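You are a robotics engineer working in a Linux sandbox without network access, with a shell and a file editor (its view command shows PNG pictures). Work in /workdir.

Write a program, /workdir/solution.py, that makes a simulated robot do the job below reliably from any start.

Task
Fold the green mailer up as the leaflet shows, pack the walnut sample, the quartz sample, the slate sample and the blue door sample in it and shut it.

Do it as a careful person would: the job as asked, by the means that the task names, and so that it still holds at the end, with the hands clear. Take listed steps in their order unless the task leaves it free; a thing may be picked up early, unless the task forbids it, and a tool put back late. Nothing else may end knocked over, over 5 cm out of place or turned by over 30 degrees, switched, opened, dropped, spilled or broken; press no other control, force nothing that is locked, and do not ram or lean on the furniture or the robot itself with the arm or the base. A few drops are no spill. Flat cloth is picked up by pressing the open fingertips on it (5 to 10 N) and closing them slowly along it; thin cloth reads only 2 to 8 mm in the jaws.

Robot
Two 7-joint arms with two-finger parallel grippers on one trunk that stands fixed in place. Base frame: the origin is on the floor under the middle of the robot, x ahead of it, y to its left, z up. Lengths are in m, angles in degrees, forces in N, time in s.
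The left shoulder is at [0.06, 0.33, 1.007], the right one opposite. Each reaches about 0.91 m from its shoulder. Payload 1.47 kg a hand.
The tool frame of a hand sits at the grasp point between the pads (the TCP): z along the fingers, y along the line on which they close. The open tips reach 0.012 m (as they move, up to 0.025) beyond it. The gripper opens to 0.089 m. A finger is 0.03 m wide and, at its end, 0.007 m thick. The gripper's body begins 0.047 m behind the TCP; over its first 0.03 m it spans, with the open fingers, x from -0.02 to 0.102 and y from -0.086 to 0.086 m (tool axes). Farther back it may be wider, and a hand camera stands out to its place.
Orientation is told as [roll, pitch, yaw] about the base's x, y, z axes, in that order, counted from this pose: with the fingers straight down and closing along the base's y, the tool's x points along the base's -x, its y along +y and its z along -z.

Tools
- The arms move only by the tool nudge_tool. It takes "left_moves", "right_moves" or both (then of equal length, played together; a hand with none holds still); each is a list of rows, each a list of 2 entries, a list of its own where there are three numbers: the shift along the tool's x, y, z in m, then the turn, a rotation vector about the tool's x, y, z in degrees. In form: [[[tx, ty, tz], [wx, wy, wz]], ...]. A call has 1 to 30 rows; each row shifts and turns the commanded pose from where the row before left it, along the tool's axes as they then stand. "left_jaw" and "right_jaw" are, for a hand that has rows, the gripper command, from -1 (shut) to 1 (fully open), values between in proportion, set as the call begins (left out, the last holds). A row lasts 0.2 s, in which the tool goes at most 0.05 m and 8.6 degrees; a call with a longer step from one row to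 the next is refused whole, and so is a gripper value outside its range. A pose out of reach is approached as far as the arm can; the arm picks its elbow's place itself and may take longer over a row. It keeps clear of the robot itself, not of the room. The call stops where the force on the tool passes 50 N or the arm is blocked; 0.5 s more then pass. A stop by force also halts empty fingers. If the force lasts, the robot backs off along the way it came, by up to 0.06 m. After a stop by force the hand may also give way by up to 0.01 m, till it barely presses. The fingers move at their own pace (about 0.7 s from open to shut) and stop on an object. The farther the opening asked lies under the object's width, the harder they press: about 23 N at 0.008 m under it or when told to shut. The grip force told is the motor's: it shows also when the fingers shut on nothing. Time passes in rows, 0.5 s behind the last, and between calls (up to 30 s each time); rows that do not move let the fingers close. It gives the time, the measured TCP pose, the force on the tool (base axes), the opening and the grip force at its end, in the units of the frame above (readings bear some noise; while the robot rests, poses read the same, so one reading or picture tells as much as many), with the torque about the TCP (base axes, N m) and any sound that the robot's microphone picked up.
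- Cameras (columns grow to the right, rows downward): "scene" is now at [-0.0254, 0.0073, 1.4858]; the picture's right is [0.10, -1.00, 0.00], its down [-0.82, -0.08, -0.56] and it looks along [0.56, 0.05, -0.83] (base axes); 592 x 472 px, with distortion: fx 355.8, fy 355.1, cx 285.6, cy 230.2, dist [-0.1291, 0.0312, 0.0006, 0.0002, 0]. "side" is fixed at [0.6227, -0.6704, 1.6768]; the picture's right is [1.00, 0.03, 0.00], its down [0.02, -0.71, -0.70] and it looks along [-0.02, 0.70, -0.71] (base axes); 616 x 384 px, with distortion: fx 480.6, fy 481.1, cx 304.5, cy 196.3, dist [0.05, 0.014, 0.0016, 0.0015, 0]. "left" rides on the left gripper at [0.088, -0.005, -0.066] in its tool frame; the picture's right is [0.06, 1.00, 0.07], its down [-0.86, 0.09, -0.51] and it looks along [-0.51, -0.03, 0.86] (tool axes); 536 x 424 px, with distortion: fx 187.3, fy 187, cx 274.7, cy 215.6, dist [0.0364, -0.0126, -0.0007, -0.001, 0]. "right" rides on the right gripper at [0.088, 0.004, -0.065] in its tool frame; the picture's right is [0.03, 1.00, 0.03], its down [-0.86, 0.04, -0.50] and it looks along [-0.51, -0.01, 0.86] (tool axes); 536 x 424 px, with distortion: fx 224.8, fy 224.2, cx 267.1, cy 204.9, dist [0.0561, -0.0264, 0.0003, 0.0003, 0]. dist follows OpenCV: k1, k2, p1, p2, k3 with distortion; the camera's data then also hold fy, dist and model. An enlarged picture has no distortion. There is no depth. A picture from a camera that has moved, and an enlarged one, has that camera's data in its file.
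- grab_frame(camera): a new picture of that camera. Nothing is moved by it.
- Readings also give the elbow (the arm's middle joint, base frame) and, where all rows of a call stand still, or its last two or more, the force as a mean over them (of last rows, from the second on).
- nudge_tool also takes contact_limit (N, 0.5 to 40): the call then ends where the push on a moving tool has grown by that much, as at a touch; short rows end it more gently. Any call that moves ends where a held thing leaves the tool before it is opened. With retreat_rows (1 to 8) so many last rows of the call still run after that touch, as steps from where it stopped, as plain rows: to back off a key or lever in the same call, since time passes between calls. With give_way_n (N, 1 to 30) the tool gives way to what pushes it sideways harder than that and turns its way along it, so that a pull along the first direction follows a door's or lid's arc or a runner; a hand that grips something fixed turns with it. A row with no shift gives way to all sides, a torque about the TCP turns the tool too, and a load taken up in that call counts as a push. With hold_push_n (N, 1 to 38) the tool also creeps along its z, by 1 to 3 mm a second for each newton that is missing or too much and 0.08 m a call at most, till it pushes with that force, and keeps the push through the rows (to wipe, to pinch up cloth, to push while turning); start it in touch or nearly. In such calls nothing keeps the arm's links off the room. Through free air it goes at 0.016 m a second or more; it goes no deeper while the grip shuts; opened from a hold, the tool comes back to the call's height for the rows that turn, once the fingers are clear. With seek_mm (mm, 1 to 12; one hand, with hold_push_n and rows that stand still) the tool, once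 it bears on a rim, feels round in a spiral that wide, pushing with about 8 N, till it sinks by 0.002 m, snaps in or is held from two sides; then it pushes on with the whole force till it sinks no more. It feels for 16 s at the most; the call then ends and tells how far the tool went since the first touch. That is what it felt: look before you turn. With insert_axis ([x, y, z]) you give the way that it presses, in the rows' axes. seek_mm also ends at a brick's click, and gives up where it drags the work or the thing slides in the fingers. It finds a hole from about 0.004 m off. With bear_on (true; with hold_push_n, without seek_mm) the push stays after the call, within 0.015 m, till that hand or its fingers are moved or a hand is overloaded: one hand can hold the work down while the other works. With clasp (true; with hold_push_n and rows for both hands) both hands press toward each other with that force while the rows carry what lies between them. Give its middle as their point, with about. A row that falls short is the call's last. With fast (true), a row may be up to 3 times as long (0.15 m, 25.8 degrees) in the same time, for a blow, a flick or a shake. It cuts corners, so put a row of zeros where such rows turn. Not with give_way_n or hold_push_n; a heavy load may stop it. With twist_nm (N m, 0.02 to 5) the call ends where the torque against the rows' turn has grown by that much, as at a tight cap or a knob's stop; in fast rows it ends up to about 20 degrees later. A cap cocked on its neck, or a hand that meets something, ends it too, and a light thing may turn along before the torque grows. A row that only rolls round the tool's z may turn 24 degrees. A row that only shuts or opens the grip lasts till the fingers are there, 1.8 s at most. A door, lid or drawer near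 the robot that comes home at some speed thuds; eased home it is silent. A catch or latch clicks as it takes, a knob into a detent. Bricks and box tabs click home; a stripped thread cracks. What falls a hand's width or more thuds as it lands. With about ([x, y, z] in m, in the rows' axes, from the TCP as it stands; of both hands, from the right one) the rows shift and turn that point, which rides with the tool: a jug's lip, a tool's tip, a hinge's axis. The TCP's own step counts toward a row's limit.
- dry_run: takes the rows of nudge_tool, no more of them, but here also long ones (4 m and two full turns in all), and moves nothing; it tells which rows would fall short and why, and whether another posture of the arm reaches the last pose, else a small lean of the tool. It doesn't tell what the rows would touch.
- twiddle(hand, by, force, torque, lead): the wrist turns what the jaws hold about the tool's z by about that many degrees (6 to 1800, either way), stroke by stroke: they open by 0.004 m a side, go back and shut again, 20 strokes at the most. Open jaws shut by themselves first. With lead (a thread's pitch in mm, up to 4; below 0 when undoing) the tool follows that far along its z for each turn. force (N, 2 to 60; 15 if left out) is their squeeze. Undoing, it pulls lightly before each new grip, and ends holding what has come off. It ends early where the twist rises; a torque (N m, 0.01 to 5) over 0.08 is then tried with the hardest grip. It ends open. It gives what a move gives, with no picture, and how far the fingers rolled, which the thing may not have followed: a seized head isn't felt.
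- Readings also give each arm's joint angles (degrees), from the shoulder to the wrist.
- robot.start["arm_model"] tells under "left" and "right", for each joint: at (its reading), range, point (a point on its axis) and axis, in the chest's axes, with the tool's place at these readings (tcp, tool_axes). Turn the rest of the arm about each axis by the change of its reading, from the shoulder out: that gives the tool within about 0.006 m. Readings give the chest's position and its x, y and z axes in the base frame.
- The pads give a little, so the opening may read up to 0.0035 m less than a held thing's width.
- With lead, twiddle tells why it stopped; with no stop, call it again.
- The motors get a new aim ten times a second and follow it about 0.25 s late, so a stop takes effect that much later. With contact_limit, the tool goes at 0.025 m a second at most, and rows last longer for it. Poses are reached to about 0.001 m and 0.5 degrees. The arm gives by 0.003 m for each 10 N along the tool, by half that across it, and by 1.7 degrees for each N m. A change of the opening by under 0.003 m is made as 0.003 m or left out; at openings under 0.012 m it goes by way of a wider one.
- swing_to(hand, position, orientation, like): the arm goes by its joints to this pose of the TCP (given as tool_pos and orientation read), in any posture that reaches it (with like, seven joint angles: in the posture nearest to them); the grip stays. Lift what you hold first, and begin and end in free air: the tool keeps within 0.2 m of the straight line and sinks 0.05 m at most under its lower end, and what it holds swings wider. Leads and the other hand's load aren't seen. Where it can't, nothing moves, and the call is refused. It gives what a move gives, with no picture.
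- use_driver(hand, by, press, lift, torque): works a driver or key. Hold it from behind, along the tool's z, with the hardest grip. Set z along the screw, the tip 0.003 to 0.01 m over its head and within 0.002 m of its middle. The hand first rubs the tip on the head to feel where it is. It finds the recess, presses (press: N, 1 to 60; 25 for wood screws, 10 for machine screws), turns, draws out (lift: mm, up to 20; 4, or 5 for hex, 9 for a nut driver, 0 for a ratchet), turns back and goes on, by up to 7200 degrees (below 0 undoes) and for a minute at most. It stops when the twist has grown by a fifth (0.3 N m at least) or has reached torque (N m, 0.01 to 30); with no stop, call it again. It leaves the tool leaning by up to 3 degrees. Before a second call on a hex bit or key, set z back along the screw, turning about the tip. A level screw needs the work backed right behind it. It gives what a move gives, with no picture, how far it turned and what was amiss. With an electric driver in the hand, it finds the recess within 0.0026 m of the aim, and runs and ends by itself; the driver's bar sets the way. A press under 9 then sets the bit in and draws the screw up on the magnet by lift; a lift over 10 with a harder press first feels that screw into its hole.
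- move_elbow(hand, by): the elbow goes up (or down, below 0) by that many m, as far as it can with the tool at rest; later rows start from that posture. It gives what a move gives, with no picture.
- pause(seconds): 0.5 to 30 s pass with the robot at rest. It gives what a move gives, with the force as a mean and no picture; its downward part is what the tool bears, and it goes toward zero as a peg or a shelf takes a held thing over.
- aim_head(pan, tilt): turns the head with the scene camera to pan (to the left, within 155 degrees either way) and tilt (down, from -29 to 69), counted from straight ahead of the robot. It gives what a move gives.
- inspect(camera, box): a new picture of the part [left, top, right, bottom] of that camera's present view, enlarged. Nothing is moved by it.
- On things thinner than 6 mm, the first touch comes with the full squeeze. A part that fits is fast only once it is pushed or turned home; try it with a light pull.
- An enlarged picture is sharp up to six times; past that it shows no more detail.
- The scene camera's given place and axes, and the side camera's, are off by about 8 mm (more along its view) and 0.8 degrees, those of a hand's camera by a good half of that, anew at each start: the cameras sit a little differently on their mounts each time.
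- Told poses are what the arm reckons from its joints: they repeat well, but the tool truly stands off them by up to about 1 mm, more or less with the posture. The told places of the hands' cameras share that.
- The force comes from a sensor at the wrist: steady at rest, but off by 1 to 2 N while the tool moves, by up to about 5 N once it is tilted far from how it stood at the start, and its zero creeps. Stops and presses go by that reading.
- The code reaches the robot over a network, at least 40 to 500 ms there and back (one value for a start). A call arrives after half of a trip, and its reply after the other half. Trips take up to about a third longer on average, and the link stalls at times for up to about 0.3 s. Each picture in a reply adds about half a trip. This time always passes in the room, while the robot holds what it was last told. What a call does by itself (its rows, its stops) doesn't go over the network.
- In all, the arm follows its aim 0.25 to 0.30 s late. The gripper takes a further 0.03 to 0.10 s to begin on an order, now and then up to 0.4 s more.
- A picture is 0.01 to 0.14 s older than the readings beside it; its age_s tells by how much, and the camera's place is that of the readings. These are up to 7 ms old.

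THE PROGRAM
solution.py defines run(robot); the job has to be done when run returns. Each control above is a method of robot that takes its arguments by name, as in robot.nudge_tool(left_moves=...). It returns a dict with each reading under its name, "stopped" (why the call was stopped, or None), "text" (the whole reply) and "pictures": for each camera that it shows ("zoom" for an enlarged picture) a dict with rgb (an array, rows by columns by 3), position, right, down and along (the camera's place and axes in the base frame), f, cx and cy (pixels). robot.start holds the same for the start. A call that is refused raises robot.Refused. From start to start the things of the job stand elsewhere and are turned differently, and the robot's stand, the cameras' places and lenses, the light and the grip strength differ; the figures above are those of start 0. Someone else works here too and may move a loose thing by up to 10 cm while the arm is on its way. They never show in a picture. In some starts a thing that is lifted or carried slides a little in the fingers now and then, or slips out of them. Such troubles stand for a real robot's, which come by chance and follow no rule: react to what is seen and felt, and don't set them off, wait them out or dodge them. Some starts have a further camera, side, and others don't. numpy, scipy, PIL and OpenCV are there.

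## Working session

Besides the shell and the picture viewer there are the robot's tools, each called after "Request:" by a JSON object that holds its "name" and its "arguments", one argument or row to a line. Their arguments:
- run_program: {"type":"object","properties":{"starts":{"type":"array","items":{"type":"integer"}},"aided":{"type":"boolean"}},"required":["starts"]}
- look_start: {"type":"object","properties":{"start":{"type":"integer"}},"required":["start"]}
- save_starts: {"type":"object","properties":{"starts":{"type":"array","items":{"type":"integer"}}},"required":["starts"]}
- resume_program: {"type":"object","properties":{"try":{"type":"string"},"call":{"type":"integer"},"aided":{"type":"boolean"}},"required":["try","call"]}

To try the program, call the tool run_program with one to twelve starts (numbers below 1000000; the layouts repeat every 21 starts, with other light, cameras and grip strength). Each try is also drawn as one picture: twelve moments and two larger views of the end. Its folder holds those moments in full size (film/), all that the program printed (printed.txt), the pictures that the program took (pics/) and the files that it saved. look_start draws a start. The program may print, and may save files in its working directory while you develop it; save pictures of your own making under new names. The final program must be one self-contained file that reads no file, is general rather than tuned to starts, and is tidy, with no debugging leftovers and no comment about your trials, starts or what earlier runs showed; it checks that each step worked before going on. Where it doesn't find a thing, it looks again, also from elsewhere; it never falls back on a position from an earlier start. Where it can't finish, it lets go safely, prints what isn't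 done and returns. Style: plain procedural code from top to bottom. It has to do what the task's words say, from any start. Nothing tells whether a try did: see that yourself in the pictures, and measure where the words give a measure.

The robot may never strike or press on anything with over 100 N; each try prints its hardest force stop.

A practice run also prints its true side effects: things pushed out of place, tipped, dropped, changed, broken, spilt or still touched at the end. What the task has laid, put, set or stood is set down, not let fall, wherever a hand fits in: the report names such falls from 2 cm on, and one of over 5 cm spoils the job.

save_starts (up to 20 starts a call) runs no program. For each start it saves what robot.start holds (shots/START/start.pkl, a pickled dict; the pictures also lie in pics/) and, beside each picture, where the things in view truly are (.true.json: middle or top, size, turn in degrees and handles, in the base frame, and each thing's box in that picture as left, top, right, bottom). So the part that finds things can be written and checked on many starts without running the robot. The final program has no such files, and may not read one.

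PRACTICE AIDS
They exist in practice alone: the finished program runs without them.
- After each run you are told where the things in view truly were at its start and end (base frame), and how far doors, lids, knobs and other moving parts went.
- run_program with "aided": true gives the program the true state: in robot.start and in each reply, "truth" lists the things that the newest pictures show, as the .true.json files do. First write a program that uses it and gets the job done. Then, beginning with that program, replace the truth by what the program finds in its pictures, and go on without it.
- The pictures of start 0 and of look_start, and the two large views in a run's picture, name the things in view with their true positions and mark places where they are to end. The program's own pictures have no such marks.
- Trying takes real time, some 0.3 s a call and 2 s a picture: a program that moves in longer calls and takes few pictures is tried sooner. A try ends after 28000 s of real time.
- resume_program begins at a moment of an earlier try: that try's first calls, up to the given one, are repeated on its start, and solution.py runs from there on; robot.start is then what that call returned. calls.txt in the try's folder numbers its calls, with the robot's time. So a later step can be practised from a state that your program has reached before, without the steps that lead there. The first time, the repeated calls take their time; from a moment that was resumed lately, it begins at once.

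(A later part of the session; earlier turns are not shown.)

```bash
cd /workdir && cat dev/core.py dev/dbg.py dev/model.py
```

```text
import cv2
import numpy as np
from scipy import ndimage
from scipy.spatial.transform import Rotation

HANDS = ("left", "right")
SIDE = {"left": -1, "right": 1}
OTHER = {"left": "right", "right": "left"}
DOWN = np.diag([-1.0, 1.0, -1.0])
UP = np.array([0.0, 0.0, 1.0])
TIP = 24.5
G = {}


class Unfinished(Exception):
    """The job can't go on."""


class Hindered(Exception):
    """A step met something unplanned and has to begin again."""


def unit(a):
    a = np.asarray(a, float)
    return a / np.linalg.norm(a)


def rot(axis, degrees):
    x, y, z = unit(axis)
    k = np.array([[0, -z, y], [z, 0, -x], [-y, x, 0]])
    a = np.radians(degrees)
    return np.eye(3) + np.sin(a) * k + (1 - np.cos(a)) * k @ k


def sin(degrees):
    return np.sin(np.radians(degrees))


def cos(degrees):
    return np.cos(np.radians(degrees))


def wrap(degrees, period=360):
    return (degrees + period / 2) % period - period / 2


def tool(heading, pitch=0.0, roll=0.0):
    """Fingers down, camera toward heading; the body leans toward the camera by pitch and to its left by roll."""
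    return rot(UP, heading) @ rot([0, 1, 0], pitch) @ rot([1, 0, 0], -roll) @ np.diag([1.0, -1.0, -1.0])


def at(u, v, z, axes):
    """A fingertip pose given in the mailer's frame."""
    turn = rot(UP, G["yaw"])
    return G["origin"] + turn @ np.array([u, v, z], float), turn @ axes


def local(point):
    return rot(UP, -G["yaw"]) @ (point - G["origin"])


def measured(hand):
    axes = Rotation.from_euler("xyz", G["reply"][hand + "_orientation"], degrees=True).as_matrix() @ DOWN
    return 1000 * np.array(G["reply"][hand + "_tool_pos"]) + TIP * axes[:, 2], axes


def force(hand):
    return np.array(G["reply"][hand + "_ft_force"], float)


def shifted(hand, by):
    point, axes = G["aim"][hand]
    return point + np.asarray(by, float), axes


def move(paths, step=35.0, turn=8.0, jaws=None, wait=0, **options):
    """Takes each hand's fingertip through its list of poses. True if the move was stopped."""
    paths = {h: p if isinstance(p, list) else [p] for h, p in paths.items()}
    poses = {h: [G["aim"][h]] for h in paths}
    for i in range(max(len(p) for p in paths.values())):
        legs = {}
        for h, path in paths.items():
            (a, first), (b, last) = poses[h][-1], path[min(i, len(path) - 1)]
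            legs[h] = a, first, b - a, Rotation.from_matrix(first.T @ last).as_rotvec()
        rows = max(max(np.linalg.norm(d) / step, np.degrees(np.linalg.norm(w)) / turn) for _, _, d, w in legs.values())
        rows = max(1, int(np.ceil(rows - 1e-6)))
        for h, (a, first, d, w) in legs.items():
            poses[h] += [(a + d * k / rows, first @ Rotation.from_rotvec(w * k / rows).as_matrix()) for k in range(1, rows + 1)]
    for h in poses:
        poses[h] += poses[h][-1:] * wait
    for begin in range(0, len(poses[h]) - 1, 30):
        args = dict(options)
        for h in poses:
            part = [(p - TIP * axes[:, 2], axes) for p, axes in poses[h][begin:begin + 31]]
            args[h + "_moves"] = [[(ra.T @ (b - a) / 1000).tolist(), Rotation.from_matrix(ra.T @ rb).as_rotvec(degrees=True).tolist()]
                                  for (a, ra), (b, rb) in zip(part, part[1:])]
            if jaws and h in jaws:
                args[h + "_jaw"] = float(np.clip(jaws[h] / 44.4 - 1, -1, 1))
            G["aim"][h] = poses[h][begin:begin + 31][-1]
        G["reply"] = G["robot"].nudge_tool(**args)
        if G["reply"]["stopped"] or "out of reach" in G["reply"]["text"]:
            G["aim"] = {h: measured(h) for h in HANDS}
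            return True
    return False


def go(paths, **options):
    """A move that nothing should stop."""
    if move(paths, **options):
        raise Hindered(G["reply"]["stopped"] or "a pose is out of reach")


def opening(hand):
    return 1000 * G["reply"][hand + "_width"]


def pause(seconds):
    G["reply"] = G["robot"].pause(seconds=seconds)


def swing(hand, pose, like):
    point, axes = pose
    G["reply"] = G["robot"].swing_to(hand=hand, position=((point - TIP * axes[:, 2]) / 1000).tolist(), like=[float(q) for q in like],
                                     orientation=Rotation.from_matrix(axes @ DOWN).as_euler("xyz", degrees=True).tolist())
    G["aim"][hand] = measured(hand) if G["reply"]["stopped"] else pose


def begin(robot):
    G.clear()
    G.update(robot=robot, reply=robot.start, lens={}, folds={}, origin=np.array([550.0, 0.0, 740.0]), yaw=-90.0)
    G["mount"] = {name: np.zeros(6) for name in ("scene", *HANDS)}
    G["aim"] = {h: measured(h) for h in HANDS}

# ---- debugging helpers
import pickle, traceback
np.set_printoptions(precision=1, suppress=True, linewidth=200)
LOG = open('log.txt', 'w')
SHORT = {'left ': 'L', 'right ': 'R', 'inner wall': 'in', 'wall top': 'top', 'outer wall': 'out', 'back ear': 'be', 'front ear': 'fe', 'lid wing': 'wg', 'back wall': 'B', 'front wall': 'F', 'tuck flap': 'T', 'wing':'wg','tuck':'T','back':'B','front':'F'}
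def log(*a): print(*a, file=LOG, flush=True)
def short(k):
    for a, b in SHORT.items(): k = k.replace(a, b)
    return k
def truth():
    t = G['robot'].truth
    if isinstance(t, dict): t = t['things']
    return {x['name'].replace('green mailer ', ''): x for x in (t or [])}
PIV = {'left inner wall': (-163.1, 0), 'left wall top': (-156.1, 0), 'left outer wall': (-98.3, 0), 'right inner wall': (163.1, 0), 'right wall top': (156.1, 0), 'right outer wall': (98.3, 0), 'back wall': (0, 51.4), 'front wall': (0, -51.4), 'lid': (0, 109.5)}
def truepose():
    T = truth(); m = T.get('green mailer')
    if not m: return None
    A = [(0, 0)]; B = [m['centre'][:2]]
    flat = all(abs(v['now']) < 3 for v in T.values() if 'now' in v)
    for k, p in PIV.items():
        if k in T and (flat or 'outer' in k or k in ('back wall', 'front wall')): A.append(p); B.append(T[k]['pivot'][:2])
    A = np.array(A, float); B = 1000 * np.array(B); a = A - A.mean(0); b = B - B.mean(0)
    y = np.degrees(np.arctan2((a[:, 0] * b[:, 1] - a[:, 1] * b[:, 0]).sum(), (a * b).sum())) if len(A) > 2 else m['yaw']
    y = m['yaw'] + np.clip(wrap(y - m['yaw']), -0.5, 0.5)
    c = B.mean(0) - rot(UP, y)[:2, :2] @ A.mean(0)
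    return np.array([c[0], c[1], 1000 * m['centre'][2] - 1.5]), y, m['tilt']
def angles():
    o = [f"{short(k)}={v['now']:.0f}" for k, v in sorted(truth().items()) if 'now' in v and abs(v['now']) > 1.9 and not (G.get('quiet') and short(k)[-2:] in ('fe','be','in','ut','op','B','F') and 84 < v['now'] < 96)]
    t = truepose()
    if t: o.append(f"|{fmt(local(t[0]),1)},{wrap(t[1]-G['yaw']):.1f}" + (f" tilt {t[2]:g}" if t[2] else ''))
    return ' '.join(o)
def fmt(a, d=0): return ','.join(f'{x:.{d}f}' for x in a)
def truesamples(): return {n: t for n, t in truth().items() if n.endswith('sample') and 'goal' not in n and 'centre' in t}
def state(): return {k: v for k, v in G.items() if k not in ('robot', 'reply', 'lens')} | {'lens': {n: slim(p) for n, p in G['lens'].items()}}
def slim(p): return {k: (v.astype(np.uint8) if k == 'rgb' else v) for k, v in p.items() if k not in ('green', 'tones')}
def keep(tag, pics):
    s = state(); s['lens'] = {n: dict(p, rgb=np.zeros(p['rgb'].shape[:2] + (0,))) for n, p in s['lens'].items()}
    pickle.dump(dict(G=s, pics=[slim(p) for p in pics], truth=truth()), open(f"{G['robot'].n:04d}_{tag}.pkl", 'wb'))
def note(tag, *a):
    o = [f"#{G['robot'].n}", tag]
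    if tag == 'locate':
        keep(tag, [a[0]]); o += [f'{a[1]:.2f}', fmt(G['origin']), f"{G['yaw']:.1f}"] + [f"{short(c)}:{G['folds'][c]:.0f}" for c in a[2]] + [angles()]
    elif tag == 'sample':
        keep(tag, [a[0]]); o += [a[0]['name'], f'{a[1]:.2f}', fmt(a[2][:2]), a[3]]; S = truesamples()
        if S:
            n = min(S, key=lambda n: np.linalg.norm(1000 * np.array(S[n]['centre'][:2]) - a[2][:2])); o += [n[0], fmt(1000 * np.array(S[n]['centre'][:2]) - a[2][:2]), f"{wrap(S[n]['yaw']-a[3],180):.0f}"]
    elif tag == 'table':
        keep(tag, [a[0]]); o += [f"edge {G['edge']:.0f} {G['square']:.1f} ends {fmt(G['ends'])} leaf {a[1]:.2f} {fmt(table_place(G['leaflet'][0])[:2])} {G['leaflet'][1]:.0f}"]
    elif tag == 'calibrate':
        keep(tag, a[0]); o += [f"{a[1]:.2f}", angles()] + [fmt(m, 1) for m in G['mount'].values()]
    elif a and all(isinstance(h, str) and h in HANDS for h in a):
        for h in a:
            p, R = measured(h); Rm = rot(UP, -G['yaw'])
            o += [h[0], fmt(local(p), 1), 'e', fmt(Rm @ (p - G['aim'][h][0]), 1), 'F', fmt(Rm @ force(h), 1)]
            w = G['reply'][h + '_width'] * 1000
            if w > 1: o += [f'w{w:.1f}']
        o.append(angles())
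    else: o += [fmt(x) if isinstance(x, np.ndarray) else ' '.join(f'{y:.0f}' if isinstance(y, float) else str(y) for y in x) if isinstance(x, tuple) else f'{x:.1f}' if isinstance(x, float) else x for x in a] + ([] if a else [angles()])
    log(*o)
class Spy:
    def __init__(s, robot, n=0): s.r = robot; s.start = robot.start; s.Refused = robot.Refused; s.n = n; s.truth = robot.start.get('truth')
    def __getattr__(s, k):
        f = getattr(s.r, k)
        def g(**kw):
            s.n += 1
            try: r = f(**kw)
            except s.Refused as e: log(f'   [{s.n} {k}] REFUSED', str(e)[:200]); raise
            s.truth = r.get('truth') or s.truth
            warn = [l[:170] for l in r['text'].split('\n') if not l.startswith(('time_s', 'left_', 'right_', 'chest', 'head', 'left joints', 'right joints')) and 'times;' not in l and 'as was asked' not in l and not l.startswith('stops so far') and l.strip()]
            if warn and k not in ('inspect', 'grab_frame'): log(f'   [{s.n} {k}]', *warn)
            return r
        return g
def restore(robot, file, n):
    begin(Spy(robot, n)); s = pickle.load(open(file, 'rb'))['G']; G.update(s); G['aim'] = {h: measured(h) for h in HANDS}
def J(h): log('   q', h, fmt(G['reply'][h + '_joint angles']))


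def mirrored(points):
    return points + [(-u, v) for u, v in points[::-1]]


CARD = 3.0
# Panel: parent, a point of its crease, the way it folds, and its outline on the flat blank.
PANELS = {
    "base": (None, None, None, mirrored([(98.3, -51.4), (98.3, 51.4)])),
    "front": ("base", (0, -51.4), (-1, 0), mirrored([(4, -98), (9, -102), (11, -108.5), (95, -108.5), (95, -51.4)])),
    "back": ("base", (0, 51.4), (1, 0), mirrored([(95, 51.4), (95, 109.5)])),
    "lid": ("back", (0, 109.5), (1, 0), mirrored([(87, 109.5), (87, 209.2)])),
    "tuck": ("lid", (0, 209.2), (1, 0), mirrored([(81, 209.2), (81, 238.5), (78, 249.5), (70, 257.5), (59, 260.5)])),
}
for name, s in SIDE.items():
    for part, parent, u, outline in (
            (" outer", "base", 98.3, [(98.3, -53), (156.1, -53), (156.1, 53), (98.3, 53)]),
            (" top", name + " outer", 156.1, [(156.1, -49.3), (163.1, -49.3), (163.1, 49.3), (156.1, 49.3)]),
            (" inner", name + " top", 163.1, [(163.1, -49.3), (219.4, -46), (219.4, 46), (163.1, 49.3)]),
            (" front ear", "front", 95, [(95, -107.5), (116, -106), (140, -92), (140, -59), (136, -55), (95, -55)]),
            (" back ear", "back", 95, [(95, 55), (136, 55), (140, 59), (140, 92), (116, 106), (95, 107.5)]),
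            (" wing", "lid", 87, [(87, 112.5), (95, 114), (105, 121), (115, 129), (125, 140), (136, 155), (136, 185), (87, 202)])):
        PANELS[name + part] = parent, (s * u, 0), (0, -s), [(s * a, b) for a, b in outline[::s]]


def panel_pose(name, folds):
    """Rotation and shift that take a panel from the flat blank to where the given folds put it."""
    parent, point, axis, _ = PANELS[name]
    if parent is None:
        return np.eye(3), np.zeros(3)
    outer, shift = panel_pose(parent, folds)
    turn, point = rot([*axis, 0], folds.get(name, 0)), np.array([*point, CARD / 2])
    return outer @ turn, shift + outer @ (point - turn @ point)


def within(outline, points):
    inside = np.zeros(points.shape[:-1], bool)
    x, y = points[..., 0], points[..., 1]
    for (a, b), (c, d) in zip(outline, outline[1:] + outline[:1]):
        if b != d:
            inside ^= ((b > y) != (d > y)) & (x < a + (y - b) * (c - a) / (d - b))
    return inside


FINGERS = np.array([(x, s * np.interp(d, [0, 2, 7, 8, 40, 49, 56], [4.8, 6.4, 6.8, 13, 13, 21.5, 33]), -d)
                    for d in range(57) for x in (-15, -7, 0, 7, 15) for s in (-1, 0, 1)])


def against(name, folds, u, v, axes, gap=0.0, inner=False):
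    """The pose at which the shut fingers, their tip level with (u, v) of the blank, touch a panel's outer or inner face."""
    turn, shift = panel_pose(name, folds)
    points = FINGERS @ (turn.T @ axes).T + [u, v, 0]
    depths = points[within(PANELS[name][3], points), 2]
    depth = CARD + gap - depths.min() if inner else -gap - depths.max()
    return at(*(turn @ [u, v, depth] + shift), axes)


def lowest(axes):
    """How far the shut fingers reach below their tip's middle."""
    return -(FINGERS @ axes[2]).min()


SAMPLE = (60, 40, 16)
TABLE_WIDTH = 1300
LEAFLET_WIDTH, LEAFLET_LEAN = 412, 30
MIDDLE = (0, 35)
ON_EDGE = (60, 16, 40)
CLEAR = 0.35
CARRY = 24
ARM = 636
# Concave corners of the blank, for the left and the right fingertip, between which it can neither slip nor turn.
CAGES = [((-s * 150, -72), (s * u, v))[::order] for u, v in ((150, 72), (93, 221)) for s in (1, -1) for order in (1, -1)]
```

```bash
cd /workdir && cat dev/fold.py dev/main.py
```

```text
# ---------------------------------------------------------------- holding the mailer

def sided(hand, pitch, forward=0.0):
    """Camera toward the hand's own side; the body leans that way by pitch and toward the front by forward."""
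    return tool(90 - 90 * SIDE[hand], pitch, -SIDE[hand] * forward)


def aside(hand):
    return at(SIDE[hand] * 290, -30, 150, sided(hand, 15))


def hold(hand, u, v, axes, push=22.0):
    """Presses the blank onto the table without pushing it sideways, and keeps pressing."""
    z = CARD + lowest(axes)
    go({hand: at(u, v, z + 7, axes)}, step=15, wait=2)
    zero = force(hand)
    if not move({hand: at(u, v, z - 6, axes)}, step=3, contact_limit=3):
        raise Hindered("the blank wasn't felt")
    go({hand: shifted(hand, [0, 0, -push / 3])}, wait=1)
    for _ in range(2):
        felt = force(hand) - zero
        go({hand: shifted(hand, np.clip([felt[0] / 1.6, felt[1] / 1.6, (felt[2] - push) / 1.7], -8, 8))}, wait=1)
    go({hand: G["aim"][hand]}, hold_push_n=push, bear_on=True, insert_axis=(-G["aim"][hand][1][2]).tolist())
    note("hold", hand); J(hand)


def let_go(hand):
    go({hand: shifted(hand, [0, 0, 35])}, step=12, wait=2)
    G["aim"][hand] = measured(hand)


def pinch_front(hand, u, pitch):
    """Comes in low from the front and takes the standing front wall between the pads."""
    s, axes = SIDE[hand], sided(hand, pitch)
    v = -51.4 - 48 * cos(G["folds"]["front"])
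    go({hand: [at(s * 170, -85, 110, axes), at(s * (u + 10), -85, 78, axes), at(s * u, v, 70, axes)]}, jaws={hand: 22}, wait=1)
    go({hand: at(s * u, v, 35, axes)}, step=5, contact_limit=8)
    go({hand: at(s * u, -51.4, 35, axes)}, jaws={hand: 0}, wait=3)
    note("pinch", hand)
    if not 1.5 < opening(hand) < 4.5:
        raise Hindered("the front wall isn't between the pads")


def leave_front(hand, u, pitch):
    s, axes = SIDE[hand], sided(hand, pitch)
    go({hand: at(s * u, -51.4, 35, axes)}, wait=1)
    go({hand: at(s * u, -51.4, 35, axes)}, jaws={hand: 22}, wait=2)
    move({hand: [at(s * u, -53, 70, axes), at(s * (u + 10), -85, 78, axes), at(s * 170, -85, 110, axes)]})
    go({h: aside(h) for h in HANDS})


def steady(hand, u, pitch, tilt=0.0, press=0.0):
    """The pose of a hand on the front wall that presses the box down, or tips it over its own side."""
    s = SIDE[hand]
    turn, pivot = rot([0, s, 0], tilt), np.array([s * 98.0, 0, 0])
    return at(*(turn @ (np.array([s * u, -51.4, 35 - press]) - pivot) + pivot), turn @ sided(hand, pitch))


# ---------------------------------------------------------------- folding the tray

def behind_tuck(angle, axes, gap=0.0):
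    return against("tuck", {"back": angle - 8, "lid": 9, "tuck": 3}, -64, 230, axes, gap)


def start_back():
    """Rocks the blank over the table's edge, so that a finger gets under its far end, and bends the back wall up."""
    if G["folds"].get("back", 0) < 12:
        bring_to_edge()
    rocker, presser = tool(90), sided("right", 33)
    lifter = next(tool(h, -62) for h in range(0, 31, 3) if h == 30 or stretch("left", at(-120, 230, 17, tool(h, -62))) < ARM)
    low, depth = lowest(lifter) + 4, 2 - 0.31 * table_place(at(30, -94, 0, DOWN)[0])[0]
    go({"right": [at(150, -100, 120, tool(45)), at(30, -109, 80, rocker), at(30, -109, 10, rocker)],
        "left": [at(-200, 150, 130, tool(60, -20)), at(-130, 210, 90, lifter), at(-120, 230, low + 15, lifter)]}, jaws={"left": 0, "right": 0})
    go({"right": at(30, -107, CARD - depth, rocker), "left": at(-120, 230, low, lifter)}, step=4, wait=1)
    note("seesaw", *HANDS); J("left"); J("right")
    go({"left": at(-64, 230, low, lifter)}, step=20)
    go({"right": [at(30, -107, z, rocker) for z in (-4, 0, 4, 10, 50)] + [at(125, 5, z, presser) for z in (50, 35, 25, 18)]})
    note("over", *HANDS)
    hold("right", 125, 5, presser)
    go({"left": [behind_tuck(a, tool(0, -62) if a > 50 else lifter) for a in range(15, 116, 10)]}, step=20, wait=12)
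    note("B", *HANDS); J("left")
    go({"left": [behind_tuck(a, tool(0, -62)) for a in (95, 80, 65, 50)] + [at(-170, 175, 135, tool(0, -55))]}, step=25)
    let_go("right")
    go({"left": [at(-290, 120, 150, tool(90)), aside("left")], "right": [at(170, -10, 100, presser), aside("right")]})
    G["folds"]["back"] = 55
    locate("back")
    return G["folds"]["back"] > 28


def fold_front():
    """Lifts the overhanging front wall from below and folds it far over, so that it springs back to upright."""
    skew = rot(UP, -25)
    presser, lifter = sided("left", 25), sided("right", 0, 20) @ skew

    def below(angle, depth, gap):
        edge = np.array([30, -51.4 - 57 * cos(angle), 57 * sin(angle)])
        return at(*(edge + lifter @ skew.T @ [0, 18 + gap, depth]), lifter)

    def outside(angle):
        axes = sided("right", np.interp(angle, [90, 120], [0, 14]), np.interp(angle, [90, 130], [20, 10])) @ rot(UP, np.interp(angle, [90, 130], [-25, 0]))
        return against("front", {"front": angle}, 30, -95.4, axes)

    go({"left": [at(-60, 0, 90, presser), at(15, 16, 75, presser), at(15, 16, 30, presser)],
        "right": [at(170, -140, 90, lifter), at(30, -140, 60, lifter), below(0, -15, 12)]}, jaws={"left": 0, "right": 0})
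    hold("left", 15, 16, presser)
    go({"right": [below(0, 36, 12), below(0, 36, 2)]}, step=12)
    note("below", *HANDS); J("right")
    go({"right": [below(*key, -2) for key in ((0, 36), (5, 30), (12, 25), (20, 21), (30, 18), (45, 15), (60, 14), (75, 14))]}, step=8)
    note("F75", *HANDS)
    go({"right": [outside(a) for a in (90, 105, 120, 135, 142, 150)]}, step=10)
    go({"right": shifted("right", [0, 0, -4])}, step=3, wait=20)
    note("F150", *HANDS); J("right")
    go({"right": [outside(a) for a in (135, 110, 90, 70)] + [at(30, -95, 90, lifter)]}, step=15)
    let_go("left")
    go({"left": [at(-10, 0, 90, presser), aside("left")], "right": [at(120, -95, 110, lifter), aside("right")]})
    G["folds"]["front"] = 84
    locate("front", "back")
    return G["folds"]["front"] > 72


def bring_to_spot():
    """Takes the mailer by its front wall and pushes it well onto the table."""
    pinch_front("right", 30, 10)
    G["origin"], G["yaw"] = folding_spot(), -90.0
    go({"right": steady("right", 30, 10)}, step=15)
    leave_front("right", 30, 10)
    locate("front", "back")
    return at_spot()


def at_spot():
    return np.linalg.norm(G["origin"] - folding_spot()) < 30 and abs(wrap(G["yaw"] + 90)) < 8


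def finish_back():
    """Folds the back wall far over, so that it springs back to upright."""
    presser, lifter, pusher = sided("right", 33), tool(0, -50), tool(0, -25, 8)
    first = min(G["folds"]["back"] - 10, 70)

    def upon(angle, u, v):
        return against("lid" if v > 125 else "back", {"back": angle}, u, v, pusher)

    entry = behind_tuck(first, lifter)
    beside = entry[0] + rot(UP, G["yaw"]) @ [-90, 0, 0], entry[1]
    go({"left": [at(-290, 120, 150, tool(90)), beside], "right": [at(170, -10, 100, presser), at(125, -12, 50, presser)]}, jaws={"left": 0, "right": 0})
    hold("right", 125, -12, presser)
    go({"left": entry})
    go({"left": [behind_tuck(a, lifter) for a in np.linspace(first, 146, 9)]}, step=20)
    note("B146", *HANDS); J("left")
    go({"left": [upon(140, -20, 170), upon(141, 20, 97), upon(150, 20, 97)]}, step=12)
    go({"left": shifted("left", [0, 0, -7])}, step=3, wait=20)
    note("B150", *HANDS); J("left")
    go({"left": [upon(140, 20, 97), upon(130, -20, 170)] + [behind_tuck(a, lifter) for a in (125, 110, 95, 80, 70)]}, step=20)
    go({"left": shifted("left", rot(UP, G["yaw"]) @ [-130, 0, 0])})
    let_go("right")
    go({"left": [at(-290, 120, 150, tool(90)), aside("left")], "right": [at(170, -10, 100, presser), aside("right")]})
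    G["folds"]["back"] = 85
    locate("front", "back", "lid")
    return G["folds"]["back"] > 77


def fold_ears(hand):
    """Sweeps the two ears of one side far in, low down, so that they spring back to square."""
    s, holder = SIDE[hand], OTHER[hand]
    ears = hand + " back ear", hand + " front ear"

    def back(angle, gap=0):
        axes = sided(hand, np.interp(angle, [50, 130], [33, 22]), np.interp(angle, [10, 90], [-5, 18]))
        return against(ears[0], {"back": 89, ears[0]: angle}, s * 125, 55.4 + lowest(axes), axes, gap)

    def front(angle, gap=0):
        axes = sided(hand, 20, np.interp(angle, [30, 130], [12, -4]))
        return against(ears[1], {"front": 90, ears[1]: angle}, s * 125, -55.4 - lowest(axes), axes, gap)

    pinch_front(holder, 45, 25)
    go({holder: steady(holder, 45, 25, press=7), hand: at(s * 200, 0, 70, sided(hand, 25))}, jaws={hand: 0})
    for ear, touch, v in zip(ears, (back, front), (90, -90)):
        if G["folds"].get(ear, 0) < 76:
            entry = touch(-10, 10)
            go({hand: [(at(s * 180, v, 25, DOWN)[0], entry[1]), entry]}, step=25)
            go({hand: [touch(a) for a in (0, 15, 30, 45, 60, 75, 90, 105, 120, 135, 149)]}, step=10, wait=12)
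            note(ear, *HANDS)
            go({hand: [touch(a) for a in (130, 110, 90, 70)] + [at(s * 180, v / 5, 25, sided(hand, 20))]}, step=18)
            G["folds"][ear] = 86
    go({hand: [at(s * 220, 0, 80, sided(hand, 20)), aside(hand)]})
    leave_front(holder, 45, 25)
    locate("front", "back", "lid", *ears)
    return min(G["folds"][ear] for ear in ears) > 70


def behind_wing(hand, angle, gap=0.0, back=89.5):
    folds = {"back": back, "lid": np.interp(angle, [0, 20, 60, 90, 130], [0, 6, 4, 0, -9]), hand + " wing": angle}
    return against(hand + " wing", folds, SIDE[hand] * 123, 165, sided(hand, 70), gap)


def roll_side(hand):
    """Raises a side flap, rolls its inner wall over the ears and presses its tab into the slot."""
    s, holder = SIDE[hand], OTHER[hand]
    creases = hand + " outer", hand + " top", hand + " inner"

    def under(outer, bend, pitch):
        axes = sided(hand, pitch)
        turn, shift = panel_pose(creases[2], dict(zip(creases, (outer, bend, bend))))
        return at(*(turn @ [s * 203, -10, 0] + shift + 15 * axes[:, 0]), axes)

    def over(u, z, pitch=0):
        axes = sided(hand, pitch)
        return at(*(np.array([s * u, -20, z]) - 15 * axes[:, 0]), axes)

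    pinch_front(holder, 45, 25)
    go({holder: steady(holder, 45, 25, press=9), hand: aside(hand)}, jaws={hand: 0})
    if G["folds"]["back"] < 85:
        beyond = at(s * 200, 110, 125, sided(hand, 70))
        go({hand: [beyond, behind_wing(hand, 0, 8, 72)]})
        go({hand: behind_wing(hand, 0, 0, 97)}, step=12, wait=3)
        go({hand: [behind_wing(hand, 0, 8, 78), beyond, aside(hand)]})
        note("straight")
    if G["folds"].get(creases[0], 0) < 25:
        axes = sided(hand, 42)
        z = lowest(axes) + 4
        go({hand: [at(s * 260, -10, 70, axes), at(s * 250, -10, z, axes)], holder: [steady(holder, 45, 25), steady(holder, 45, 25, tilt=9)]}, step=20, turn=4, wait=1)
        go({hand: at(s * 207, -10, z, axes)}, step=15)
        note("under", *HANDS)
        go({holder: [steady(holder, 45, 25), steady(holder, 45, 25, press=9)]}, turn=3, wait=1)
        lift = (10, 5, 42), (20, 7, 42), (35, 8, 40), (50, 8, 35), (65, 8, 25), (80, 8, 15), (90, 10, 10), (90, 20, 10), (90, 30, 10), (90, 40, 5)
        go({hand: [under(*key) for key in lift] + [over(86, 64)]}, step=10)
    else:
        go({hand: [over(270, 70, 30), over(230, 12, 30)]})
        go({hand: [over(*key, 30) for key in ((180, 15), (140, 36), (120, 46), (99, 58))] + [over(91, 58, 15)]}, step=7)
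    note("lift", *HANDS)
    go({hand: [over(87, 58), over(86, 52), over(85, 46)]}, step=4, wait=15)
    note("top", *HANDS)
    go({hand: [over(*key) for key in ((82, 56), (62, 42), (64, 30), (68, 20), (74, 14), (84, 13, -3))]}, step=10)
    braced = shifted(holder, rot(UP, G["yaw"]) @ [-s * 8, 0, 0])
    go({hand: [over(92, 15, -3), over(101, 20, -3)], holder: braced}, step=3, wait=5)
    note("push", *HANDS)
    go({hand: [over(98, 16, -3), over(88, 10, -3)], holder: [braced, steady(holder, 45, 25, press=9)]}, step=2)
    go({hand: [over(75, 18), over(75, 72), at(s * 97, -10, 70, sided(hand, 0))]}, wait=1)
    if move({hand: at(s * 97, -10, 54, sided(hand, 0))}, step=3, contact_limit=2):
        note("touch", hand)
        go({hand: shifted(hand, [0, 0, -20])}, step=3, wait=6)
        note("press", hand)
    seated = 58 < local(measured(hand)[0])[2] < 62.3
    go({hand: [at(s * 97, -10, 80, sided(hand, 0)), aside(hand)]})
    leave_front(holder, 45, 25)
    G["folds"].update(zip(creases, (89.5, 94, 85.4) if seated else (50, 40, 65)), front=89, back=89)
    G["folds"].update({hand + ear: 89.5 if seated else 84 for ear in (" front ear", " back ear")})
    locate("back", "lid", creases[0])
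    return seated and G["folds"][creases[0]] > 80


# ---------------------------------------------------------------- packing

def look_inside(hand):
    """The samples seen in the tray, each as its place in the mailer's frame and points on its top."""
    reach(hand, at(-SIDE[hand] * 10, -25, 245, sided(hand, 0)))
    go({hand: G["aim"][hand]}, jaws={hand: 89}, wait=1)
    pic = zoom(hand, grid(G["origin"], G["yaw"], (100, 50), 50).reshape(-1, 3), 30)
    blocks, packed = [], []
    for size, z, trust in ((SAMPLE, CARD, 1), (SAMPLE, CARD + SAMPLE[2], 0.96), (ON_EDGE, CARD, 0.7)):
        blocks += [(trust * score, place, yaw, size) for score, place, yaw in find_blocks(pic, G["origin"] + z * UP, 85, 1, 4, size, in_tray)]
    for score, place, yaw, size in sorted(blocks, key=lambda block: -block[0]):
        if score > CLEAR and all(np.linalg.norm((local(place) - other)[:2]) > 30 for other, _ in packed):
            packed.append((local(place), grid(local(place) + size[2] * UP, yaw - G["yaw"], (size[0] / 2, size[1] / 2), 2).reshape(-1, 3)))
    keep("inside", [pic]); log("inside", [(round(b[0], 2), fmt(local(b[1])), b[3][2]) for b in sorted(blocks, key=lambda b: -b[0])[:6]], len(packed))
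    upper = [place for place, _ in packed if place[2] > 10]
    return packed + [(place, top) for place, top in G["packed"] if place[2] < 10 and any(np.linalg.norm((place - other)[:2]) <= 30 for other in upper)]


def in_tray(_, points):
    u, v, _ = ((points - G["origin"]) @ rot(UP, G["yaw"])).T
    return (abs(u) < 84) & (abs(v) < 44)


def free_slot(packed):
    """Where the next sample goes: on the floor if there is room for it and the fingers, else on another sample."""
    tops = np.vstack([top for _, top in packed] + [np.zeros((0, 3))])
    for v in (26, -20, -23):
        for u in (35, -35, 37, -37):
            along, across, _ = abs(tops - [u, v, 0]).T
            if not ((along < 37) & (across < 22)).any():
                return np.array([u, v, CARD])
    piles = [(tops[(abs(tops - place)[:, :2] < [30, 19]).all(1), 2].max(), np.hypot(*place[:2]), *place[:2]) for place, _ in packed]
    z, _, u, v = min(piles)
    return np.array([np.clip(u, -42, 42), np.clip(v, -20, 24), z])


def fetch(sample, others, slot, attempt):
    """Carries a sample low over the table to the tray's side and over its wall to a slot. Gives the hand, if it was taken."""
    hand = "left" if sample[0][1] > folding_spot()[1] else "right"
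    s, width, pitch = SIDE[hand], SAMPLE[0], 18 * (slot[1] > -15)
    choices = [grip for grip in grips(sample, [hand], [width], [pitch], obstacles(others)) if grip[0] < 150]
    if not choices or attempt % 3 == 2:
        put_aside(sample, others, attempt // 3)
        return None
    taken = pick(sample, hand, choices[0][2], pitch, width)
    if not taken:
        rest(hand)
        return None
    side = at(s * 325, 0, 0, DOWN)[0]
    way = route(hand, *taken, side, pitch, width, obstacles(others))
    (bearing, first), (_, last) = wrist_turn(hand, way[-1]), wrist_turn(hand, (side, tool(G["yaw"] + 270)))
    headings = -s * (bearing + np.linspace(first, max(wrap(last + 90) - 90, -160), 4))
    if move({hand: way + [grip_pose(side + CARRY * UP, tool(heading, pitch), width) for heading in headings]}):
        move({hand: shifted(hand, [0, 0, 100])})
        rest(hand)
        return None
    locate()
    keys = (s * 250, -10, CARRY), (s * 175, -18, 30), (s * 165, -18, 72), (slot[0], -18, 72), (slot[0], slot[1] - 2, 68), (*slot[:2], slot[2] + 40), slot
    way = [grip_pose(at(*key, DOWN)[0], tool(G["yaw"] + 270, pitch), width) for key in keys]
    if not move({hand: way[:-1]}, wait=1):
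        height = lower(hand, way[-1])
        note("down", hand)
        if height > 22 and opening(hand) > width - 5:
            lay_down(hand, headings[-1], side, pitch, width, way[-2::-1])
            return hand
        release(hand, width + 4)
    u, v, z = local(G["aim"][hand][0])
    clear = min(v, -22) if abs(u) < 260 else v
    go({hand: [(at(*key, DOWN)[0], G["aim"][hand][1]) for key in ((u, v, max(z + 10, 75)), (u, clear, 110), (u, clear - 20, 260))]})
    return hand


def pull_inward(hand, place, top):
    """Draws a sample that lies where the tuck or a wing has to go away from the wall. False if there was no need."""
    shift = np.array([max(0, -78 - top[:, 0].min()) - max(0, top[:, 0].max() - 78), max(0, -40 - top[:, 1].min()), 0])
    if abs(shift).max() < 5:
        return False
    axes = tool(270, 18 * (place[1] > -15))
    spot = np.array([np.clip(place[0], -65, 65), np.clip(place[1], -30, 28), top[0, 2] + lowest(axes)])
    reach(hand, at(0, -40, 260, axes))
    go({hand: [at(spot[0], -22, 110, axes), at(*spot[:2], 75, axes), at(*spot + 15 * UP, axes)]}, jaws={hand: 0}, wait=1)
    if move({hand: at(*spot - 8 * UP, axes)}, step=4, contact_limit=3):
        go({hand: [shifted(hand, [0, 0, -3]), shifted(hand, rot(UP, G["yaw"]) @ (1.4 * shift) - 3 * UP)]}, step=5, wait=1)
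    go({hand: [shifted(hand, [0, 0, 50]), at(spot[0], -22, 110, axes), at(0, -40, 260, axes)]})
    return True


def tidy_tray(hand):
    """Looks into the tray and draws the samples in it clear of the walls."""
    for _ in range(4):
        rest(hand)
        locate()
        G["packed"] = look_inside(hand)
        if not any(pull_inward(hand, *block) for block in G["packed"]):
            break
    rest(hand)


def pack():
    """Fetches samples until four are in the tray."""
    misses = 0
    rest(*HANDS)
    if G.setdefault("packed", []):
        tidy_tray("right")
    for _ in range(12):
        samples = find_samples(4 - len(G["packed"])) if len(G["packed"]) < 4 else find_samples(1, (0, 25, -25))
        if not samples or not at_spot():
            break
        first = np.argmin([np.linalg.norm(place - G["origin"]) for place, _ in samples])
        hand = fetch(samples.pop(first), samples, free_slot(G["packed"]), misses)
        misses = 0 if hand else misses + 1
        if hand:
            tidy_tray(hand)
    return len(G["packed"]) >= 4 and not samples


# ---------------------------------------------------------------- shutting

def crease_tuck():
    """Takes the tuck by its side edge and turns it far over."""
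    def pinch(angle, out=0.0):
        turn, shift = panel_pose("tuck", {**G["folds"], "tuck": angle})
        axes = rot([1, 0, 0], angle) @ sided("left", 70)
        return at(*(turn @ [-66, 236, CARD / 2] + shift - out * axes[:, 2]), axes)

    first = G["folds"].get("tuck", 0)
    pinch_front("right", 30, 10)
    go({"right": steady("right", 30, 10, press=7), "left": [at(-260, 0, 200, sided("left", 40)), pinch(first, 110), pinch(first)]}, jaws={"left": 44})
    go({"left": pinch(first)}, jaws={"left": 0})
    note("tuck", "left")
    if opening("left") < 1.5:
        raise Hindered("the tuck isn't between the pads")
    go({"left": [pinch(a) for a in np.linspace(first, 120, 21)]}, wait=12)
    note("T120", *HANDS); J("left")
    go({"left": [pinch(a) for a in range(114, 65, -8)]})
    go({"left": pinch(66)}, jaws={"left": 30})
    move({"left": pinch(66, 110)})
    go({"left": [pinch(66, 120), pinch(33, 120), pinch(0, 120)]})
    leave_front("right", 30, 10)
    G["folds"]["tuck"] = 66
    locate("lid", "tuck")
    return G["folds"]["tuck"] > 50


def crease_wing(hand):
    """Sweeps a wing far in, so that it springs back to square."""
    s, holder, wing = SIDE[hand], OTHER[hand], hand + " wing"
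    pinch_front(holder, 30, 10)
    go({holder: steady(holder, 30, 10, press=7),
        hand: [at(s * 230, 0, 150, sided(hand, 60)), at(s * 190, 90, 120, sided(hand, 70)), behind_wing(hand, 0, 25)]}, jaws={hand: 0})
    go({hand: [behind_wing(hand, a) for a in range(0, 151, 15)]}, step=10, wait=15)
    note(wing, *HANDS)
    go({hand: [behind_wing(hand, a) for a in (130, 110, 90, 70)] + [at(s * 190, 10, 120, sided(hand, 70)), aside(hand)]}, step=20)
    leave_front(holder, 30, 10)
    G["folds"][wing] = 86
    locate("lid", "tuck", wing)
    return G["folds"][wing] > 77


def shut_lid():
    """Sets the half-open hand astride the lid's corner, steers the tuck inside the front wall and presses the lid home."""
    hand, gap = "right" if G["origin"][1] < 0 else "left", 45

    def outside(name, v, lid, tuck):
        turn, shift = panel_pose(name, {"back": 90, "lid": lid, "tuck": tuck})
        return turn @ [0, v, 0] + shift

    def tips(point, side, lean):
        axes = sided(hand, 0, lean)
        return at(*(point + side * gap / 2 * np.array([0, cos(lean), sin(lean)]) + shortening(gap) * axes[:, 2]), axes)

    def astride(lid, tuck, rise=0.0):
        near = outside("tuck", 241.2, lid, tuck)
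        far = min((outside("lid", v, lid, tuck) for v in np.arange(130, 195, 0.25)), key=lambda p: abs(np.linalg.norm(p - near) - gap))
        return tips(near + rise * UP, 1, max(np.degrees(np.arctan2(far[2] - near[2], far[1] - near[1])), -10))

    folding = (0, 70), (3, 90), (10, 100), (18, 105), (26, 108), (33, 111), (40, 114), (47, 116), (54, 116), (59, 115), (64, 111)
    closing = (70, 14), (77, 9), (84, 3), (90, -2), (93, -2)
    go({hand: [at(SIDE[hand] * 200, 20, 230, sided(hand, 0)), astride(0, 55, 30), astride(0, 55)]}, jaws={hand: gap})
    for pose in [astride(*key) for key in folding] + [tips(outside("lid", 164, lid, 0), -1, lean) for lid, lean in closing]:
        if move({hand: pose}, step=8):
            go({hand: pose}, step=4)
        note("lid", hand)
        if np.linalg.norm(force(hand)) > 20:
            raise Hindered("the lid is caught")
    axes = sided(hand, 0)
    move({hand: shifted(hand, [0, 0, 30])}, step=8)
    go({hand: at(0, -38, 95, axes)}, jaws={hand: 0}, wait=3)
    move({hand: at(0, -38, 55, axes)}, step=4, contact_limit=8)
    note("home", hand)
    pause(3)
    height = local(measured(hand)[0])[2]
    go({hand: at(0, -38, 80, axes)}, step=5)
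    go({hand: [at(0, -38, 120, axes), at(SIDE[hand] * 210, 0, 100, sided(hand, 30))]}, jaws={hand: 89}, wait=10)
    note("check", hand)
    G["folds"].update(lid=89, tuck=90)
    locate()
    pic = zoom(hand, mailer_points(), 30)
    scan_crease(pic, "lid")
    note("locate", pic, 1.0, ["lid"]); pause(30); note("later", hand)
    return height < 61 and G["folds"]["lid"] > 82


# ---------------------------------------------------------------- the job

def back_off():
    """Lets go and takes both hands up and out of the way."""
    move({h: measured(h) for h in HANDS}, jaws={h: opening(h) + 18 for h in HANDS if opening(h) > 1}, wait=3)
    for hand in HANDS:
        point, axes = G["aim"][hand] = measured(hand)
        if point[2] < G["origin"][2] + 220:
            out = point - 70 * axes[:, 2] + 10 * UP
            move({hand: (out, axes)}, step=10)
            move({hand: (np.array([out[0] - 30, out[1], G["origin"][2] + 260]), axes)}, step=20)
    rest(*HANDS)


def untangle():
    """Brings an arm whose elbow or wrist has wandered back to its usual posture."""
    for hand in HANDS:
        joints = np.abs(G["reply"][hand + "_joint angles"])
        if joints[2] > 70 or joints[4] > 100:
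            log("untangle"); J(hand)
            reach(hand, aside(hand))
            J(hand)


def work(what, creases, step, *args):
    """Does a step until its check holds, three times at most."""
    for _ in range(3):
        try:
            log("==", what, G["robot"].n, G["reply"]["time_s"]); keep("state", [])
            untangle()
            if G["folds"].get("front", 0) > 72 and step is not bring_to_spot and not at_spot():
                bring_to_spot()
            if step(*args):
                return
        except Hindered as e:
            log("HINDERED", e)
            back_off()
            locate(*creases)
    raise Unfinished("could not " + what)


STEPS = [("raise the back wall", ["back"], start_back),
         ("fold the front wall", ["front"], fold_front),
         ("move the mailer onto the table", ["front"], bring_to_spot),
         ("fold the back wall", ["back"], finish_back),
         ("fold the left ears", ["left back ear", "left front ear"], fold_ears, "left"),
         ("fold the right ears", ["right back ear", "right front ear"], fold_ears, "right"),
         ("lock the right side", ["right outer"], roll_side, "right"),
         ("lock the left side", ["left outer"], roll_side, "left"),
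         ("pack the samples", [], pack),
         ("fold the tuck", ["tuck"], crease_tuck),
         ("fold the left wing", ["left wing"], crease_wing, "left"),
         ("fold the right wing", ["right wing"], crease_wing, "right"),
         ("shut the lid", ["lid"], shut_lid)]


def run(robot):
    try:
        if RESUME:
            restore(robot, *RESUME[:2])
        else:
            begin(Spy(robot))
            lay_out()
        for i, step in enumerate(STEPS):
            G["quiet"] = i > 7
            if not RESUME or RESUME[2] <= i < RESUME[3]:
                work(*step)
        rest(*HANDS)
        log("DONE", G["reply"]["time_s"])
    except Exception:
        log(traceback.format_exc())
RESUME = None
```

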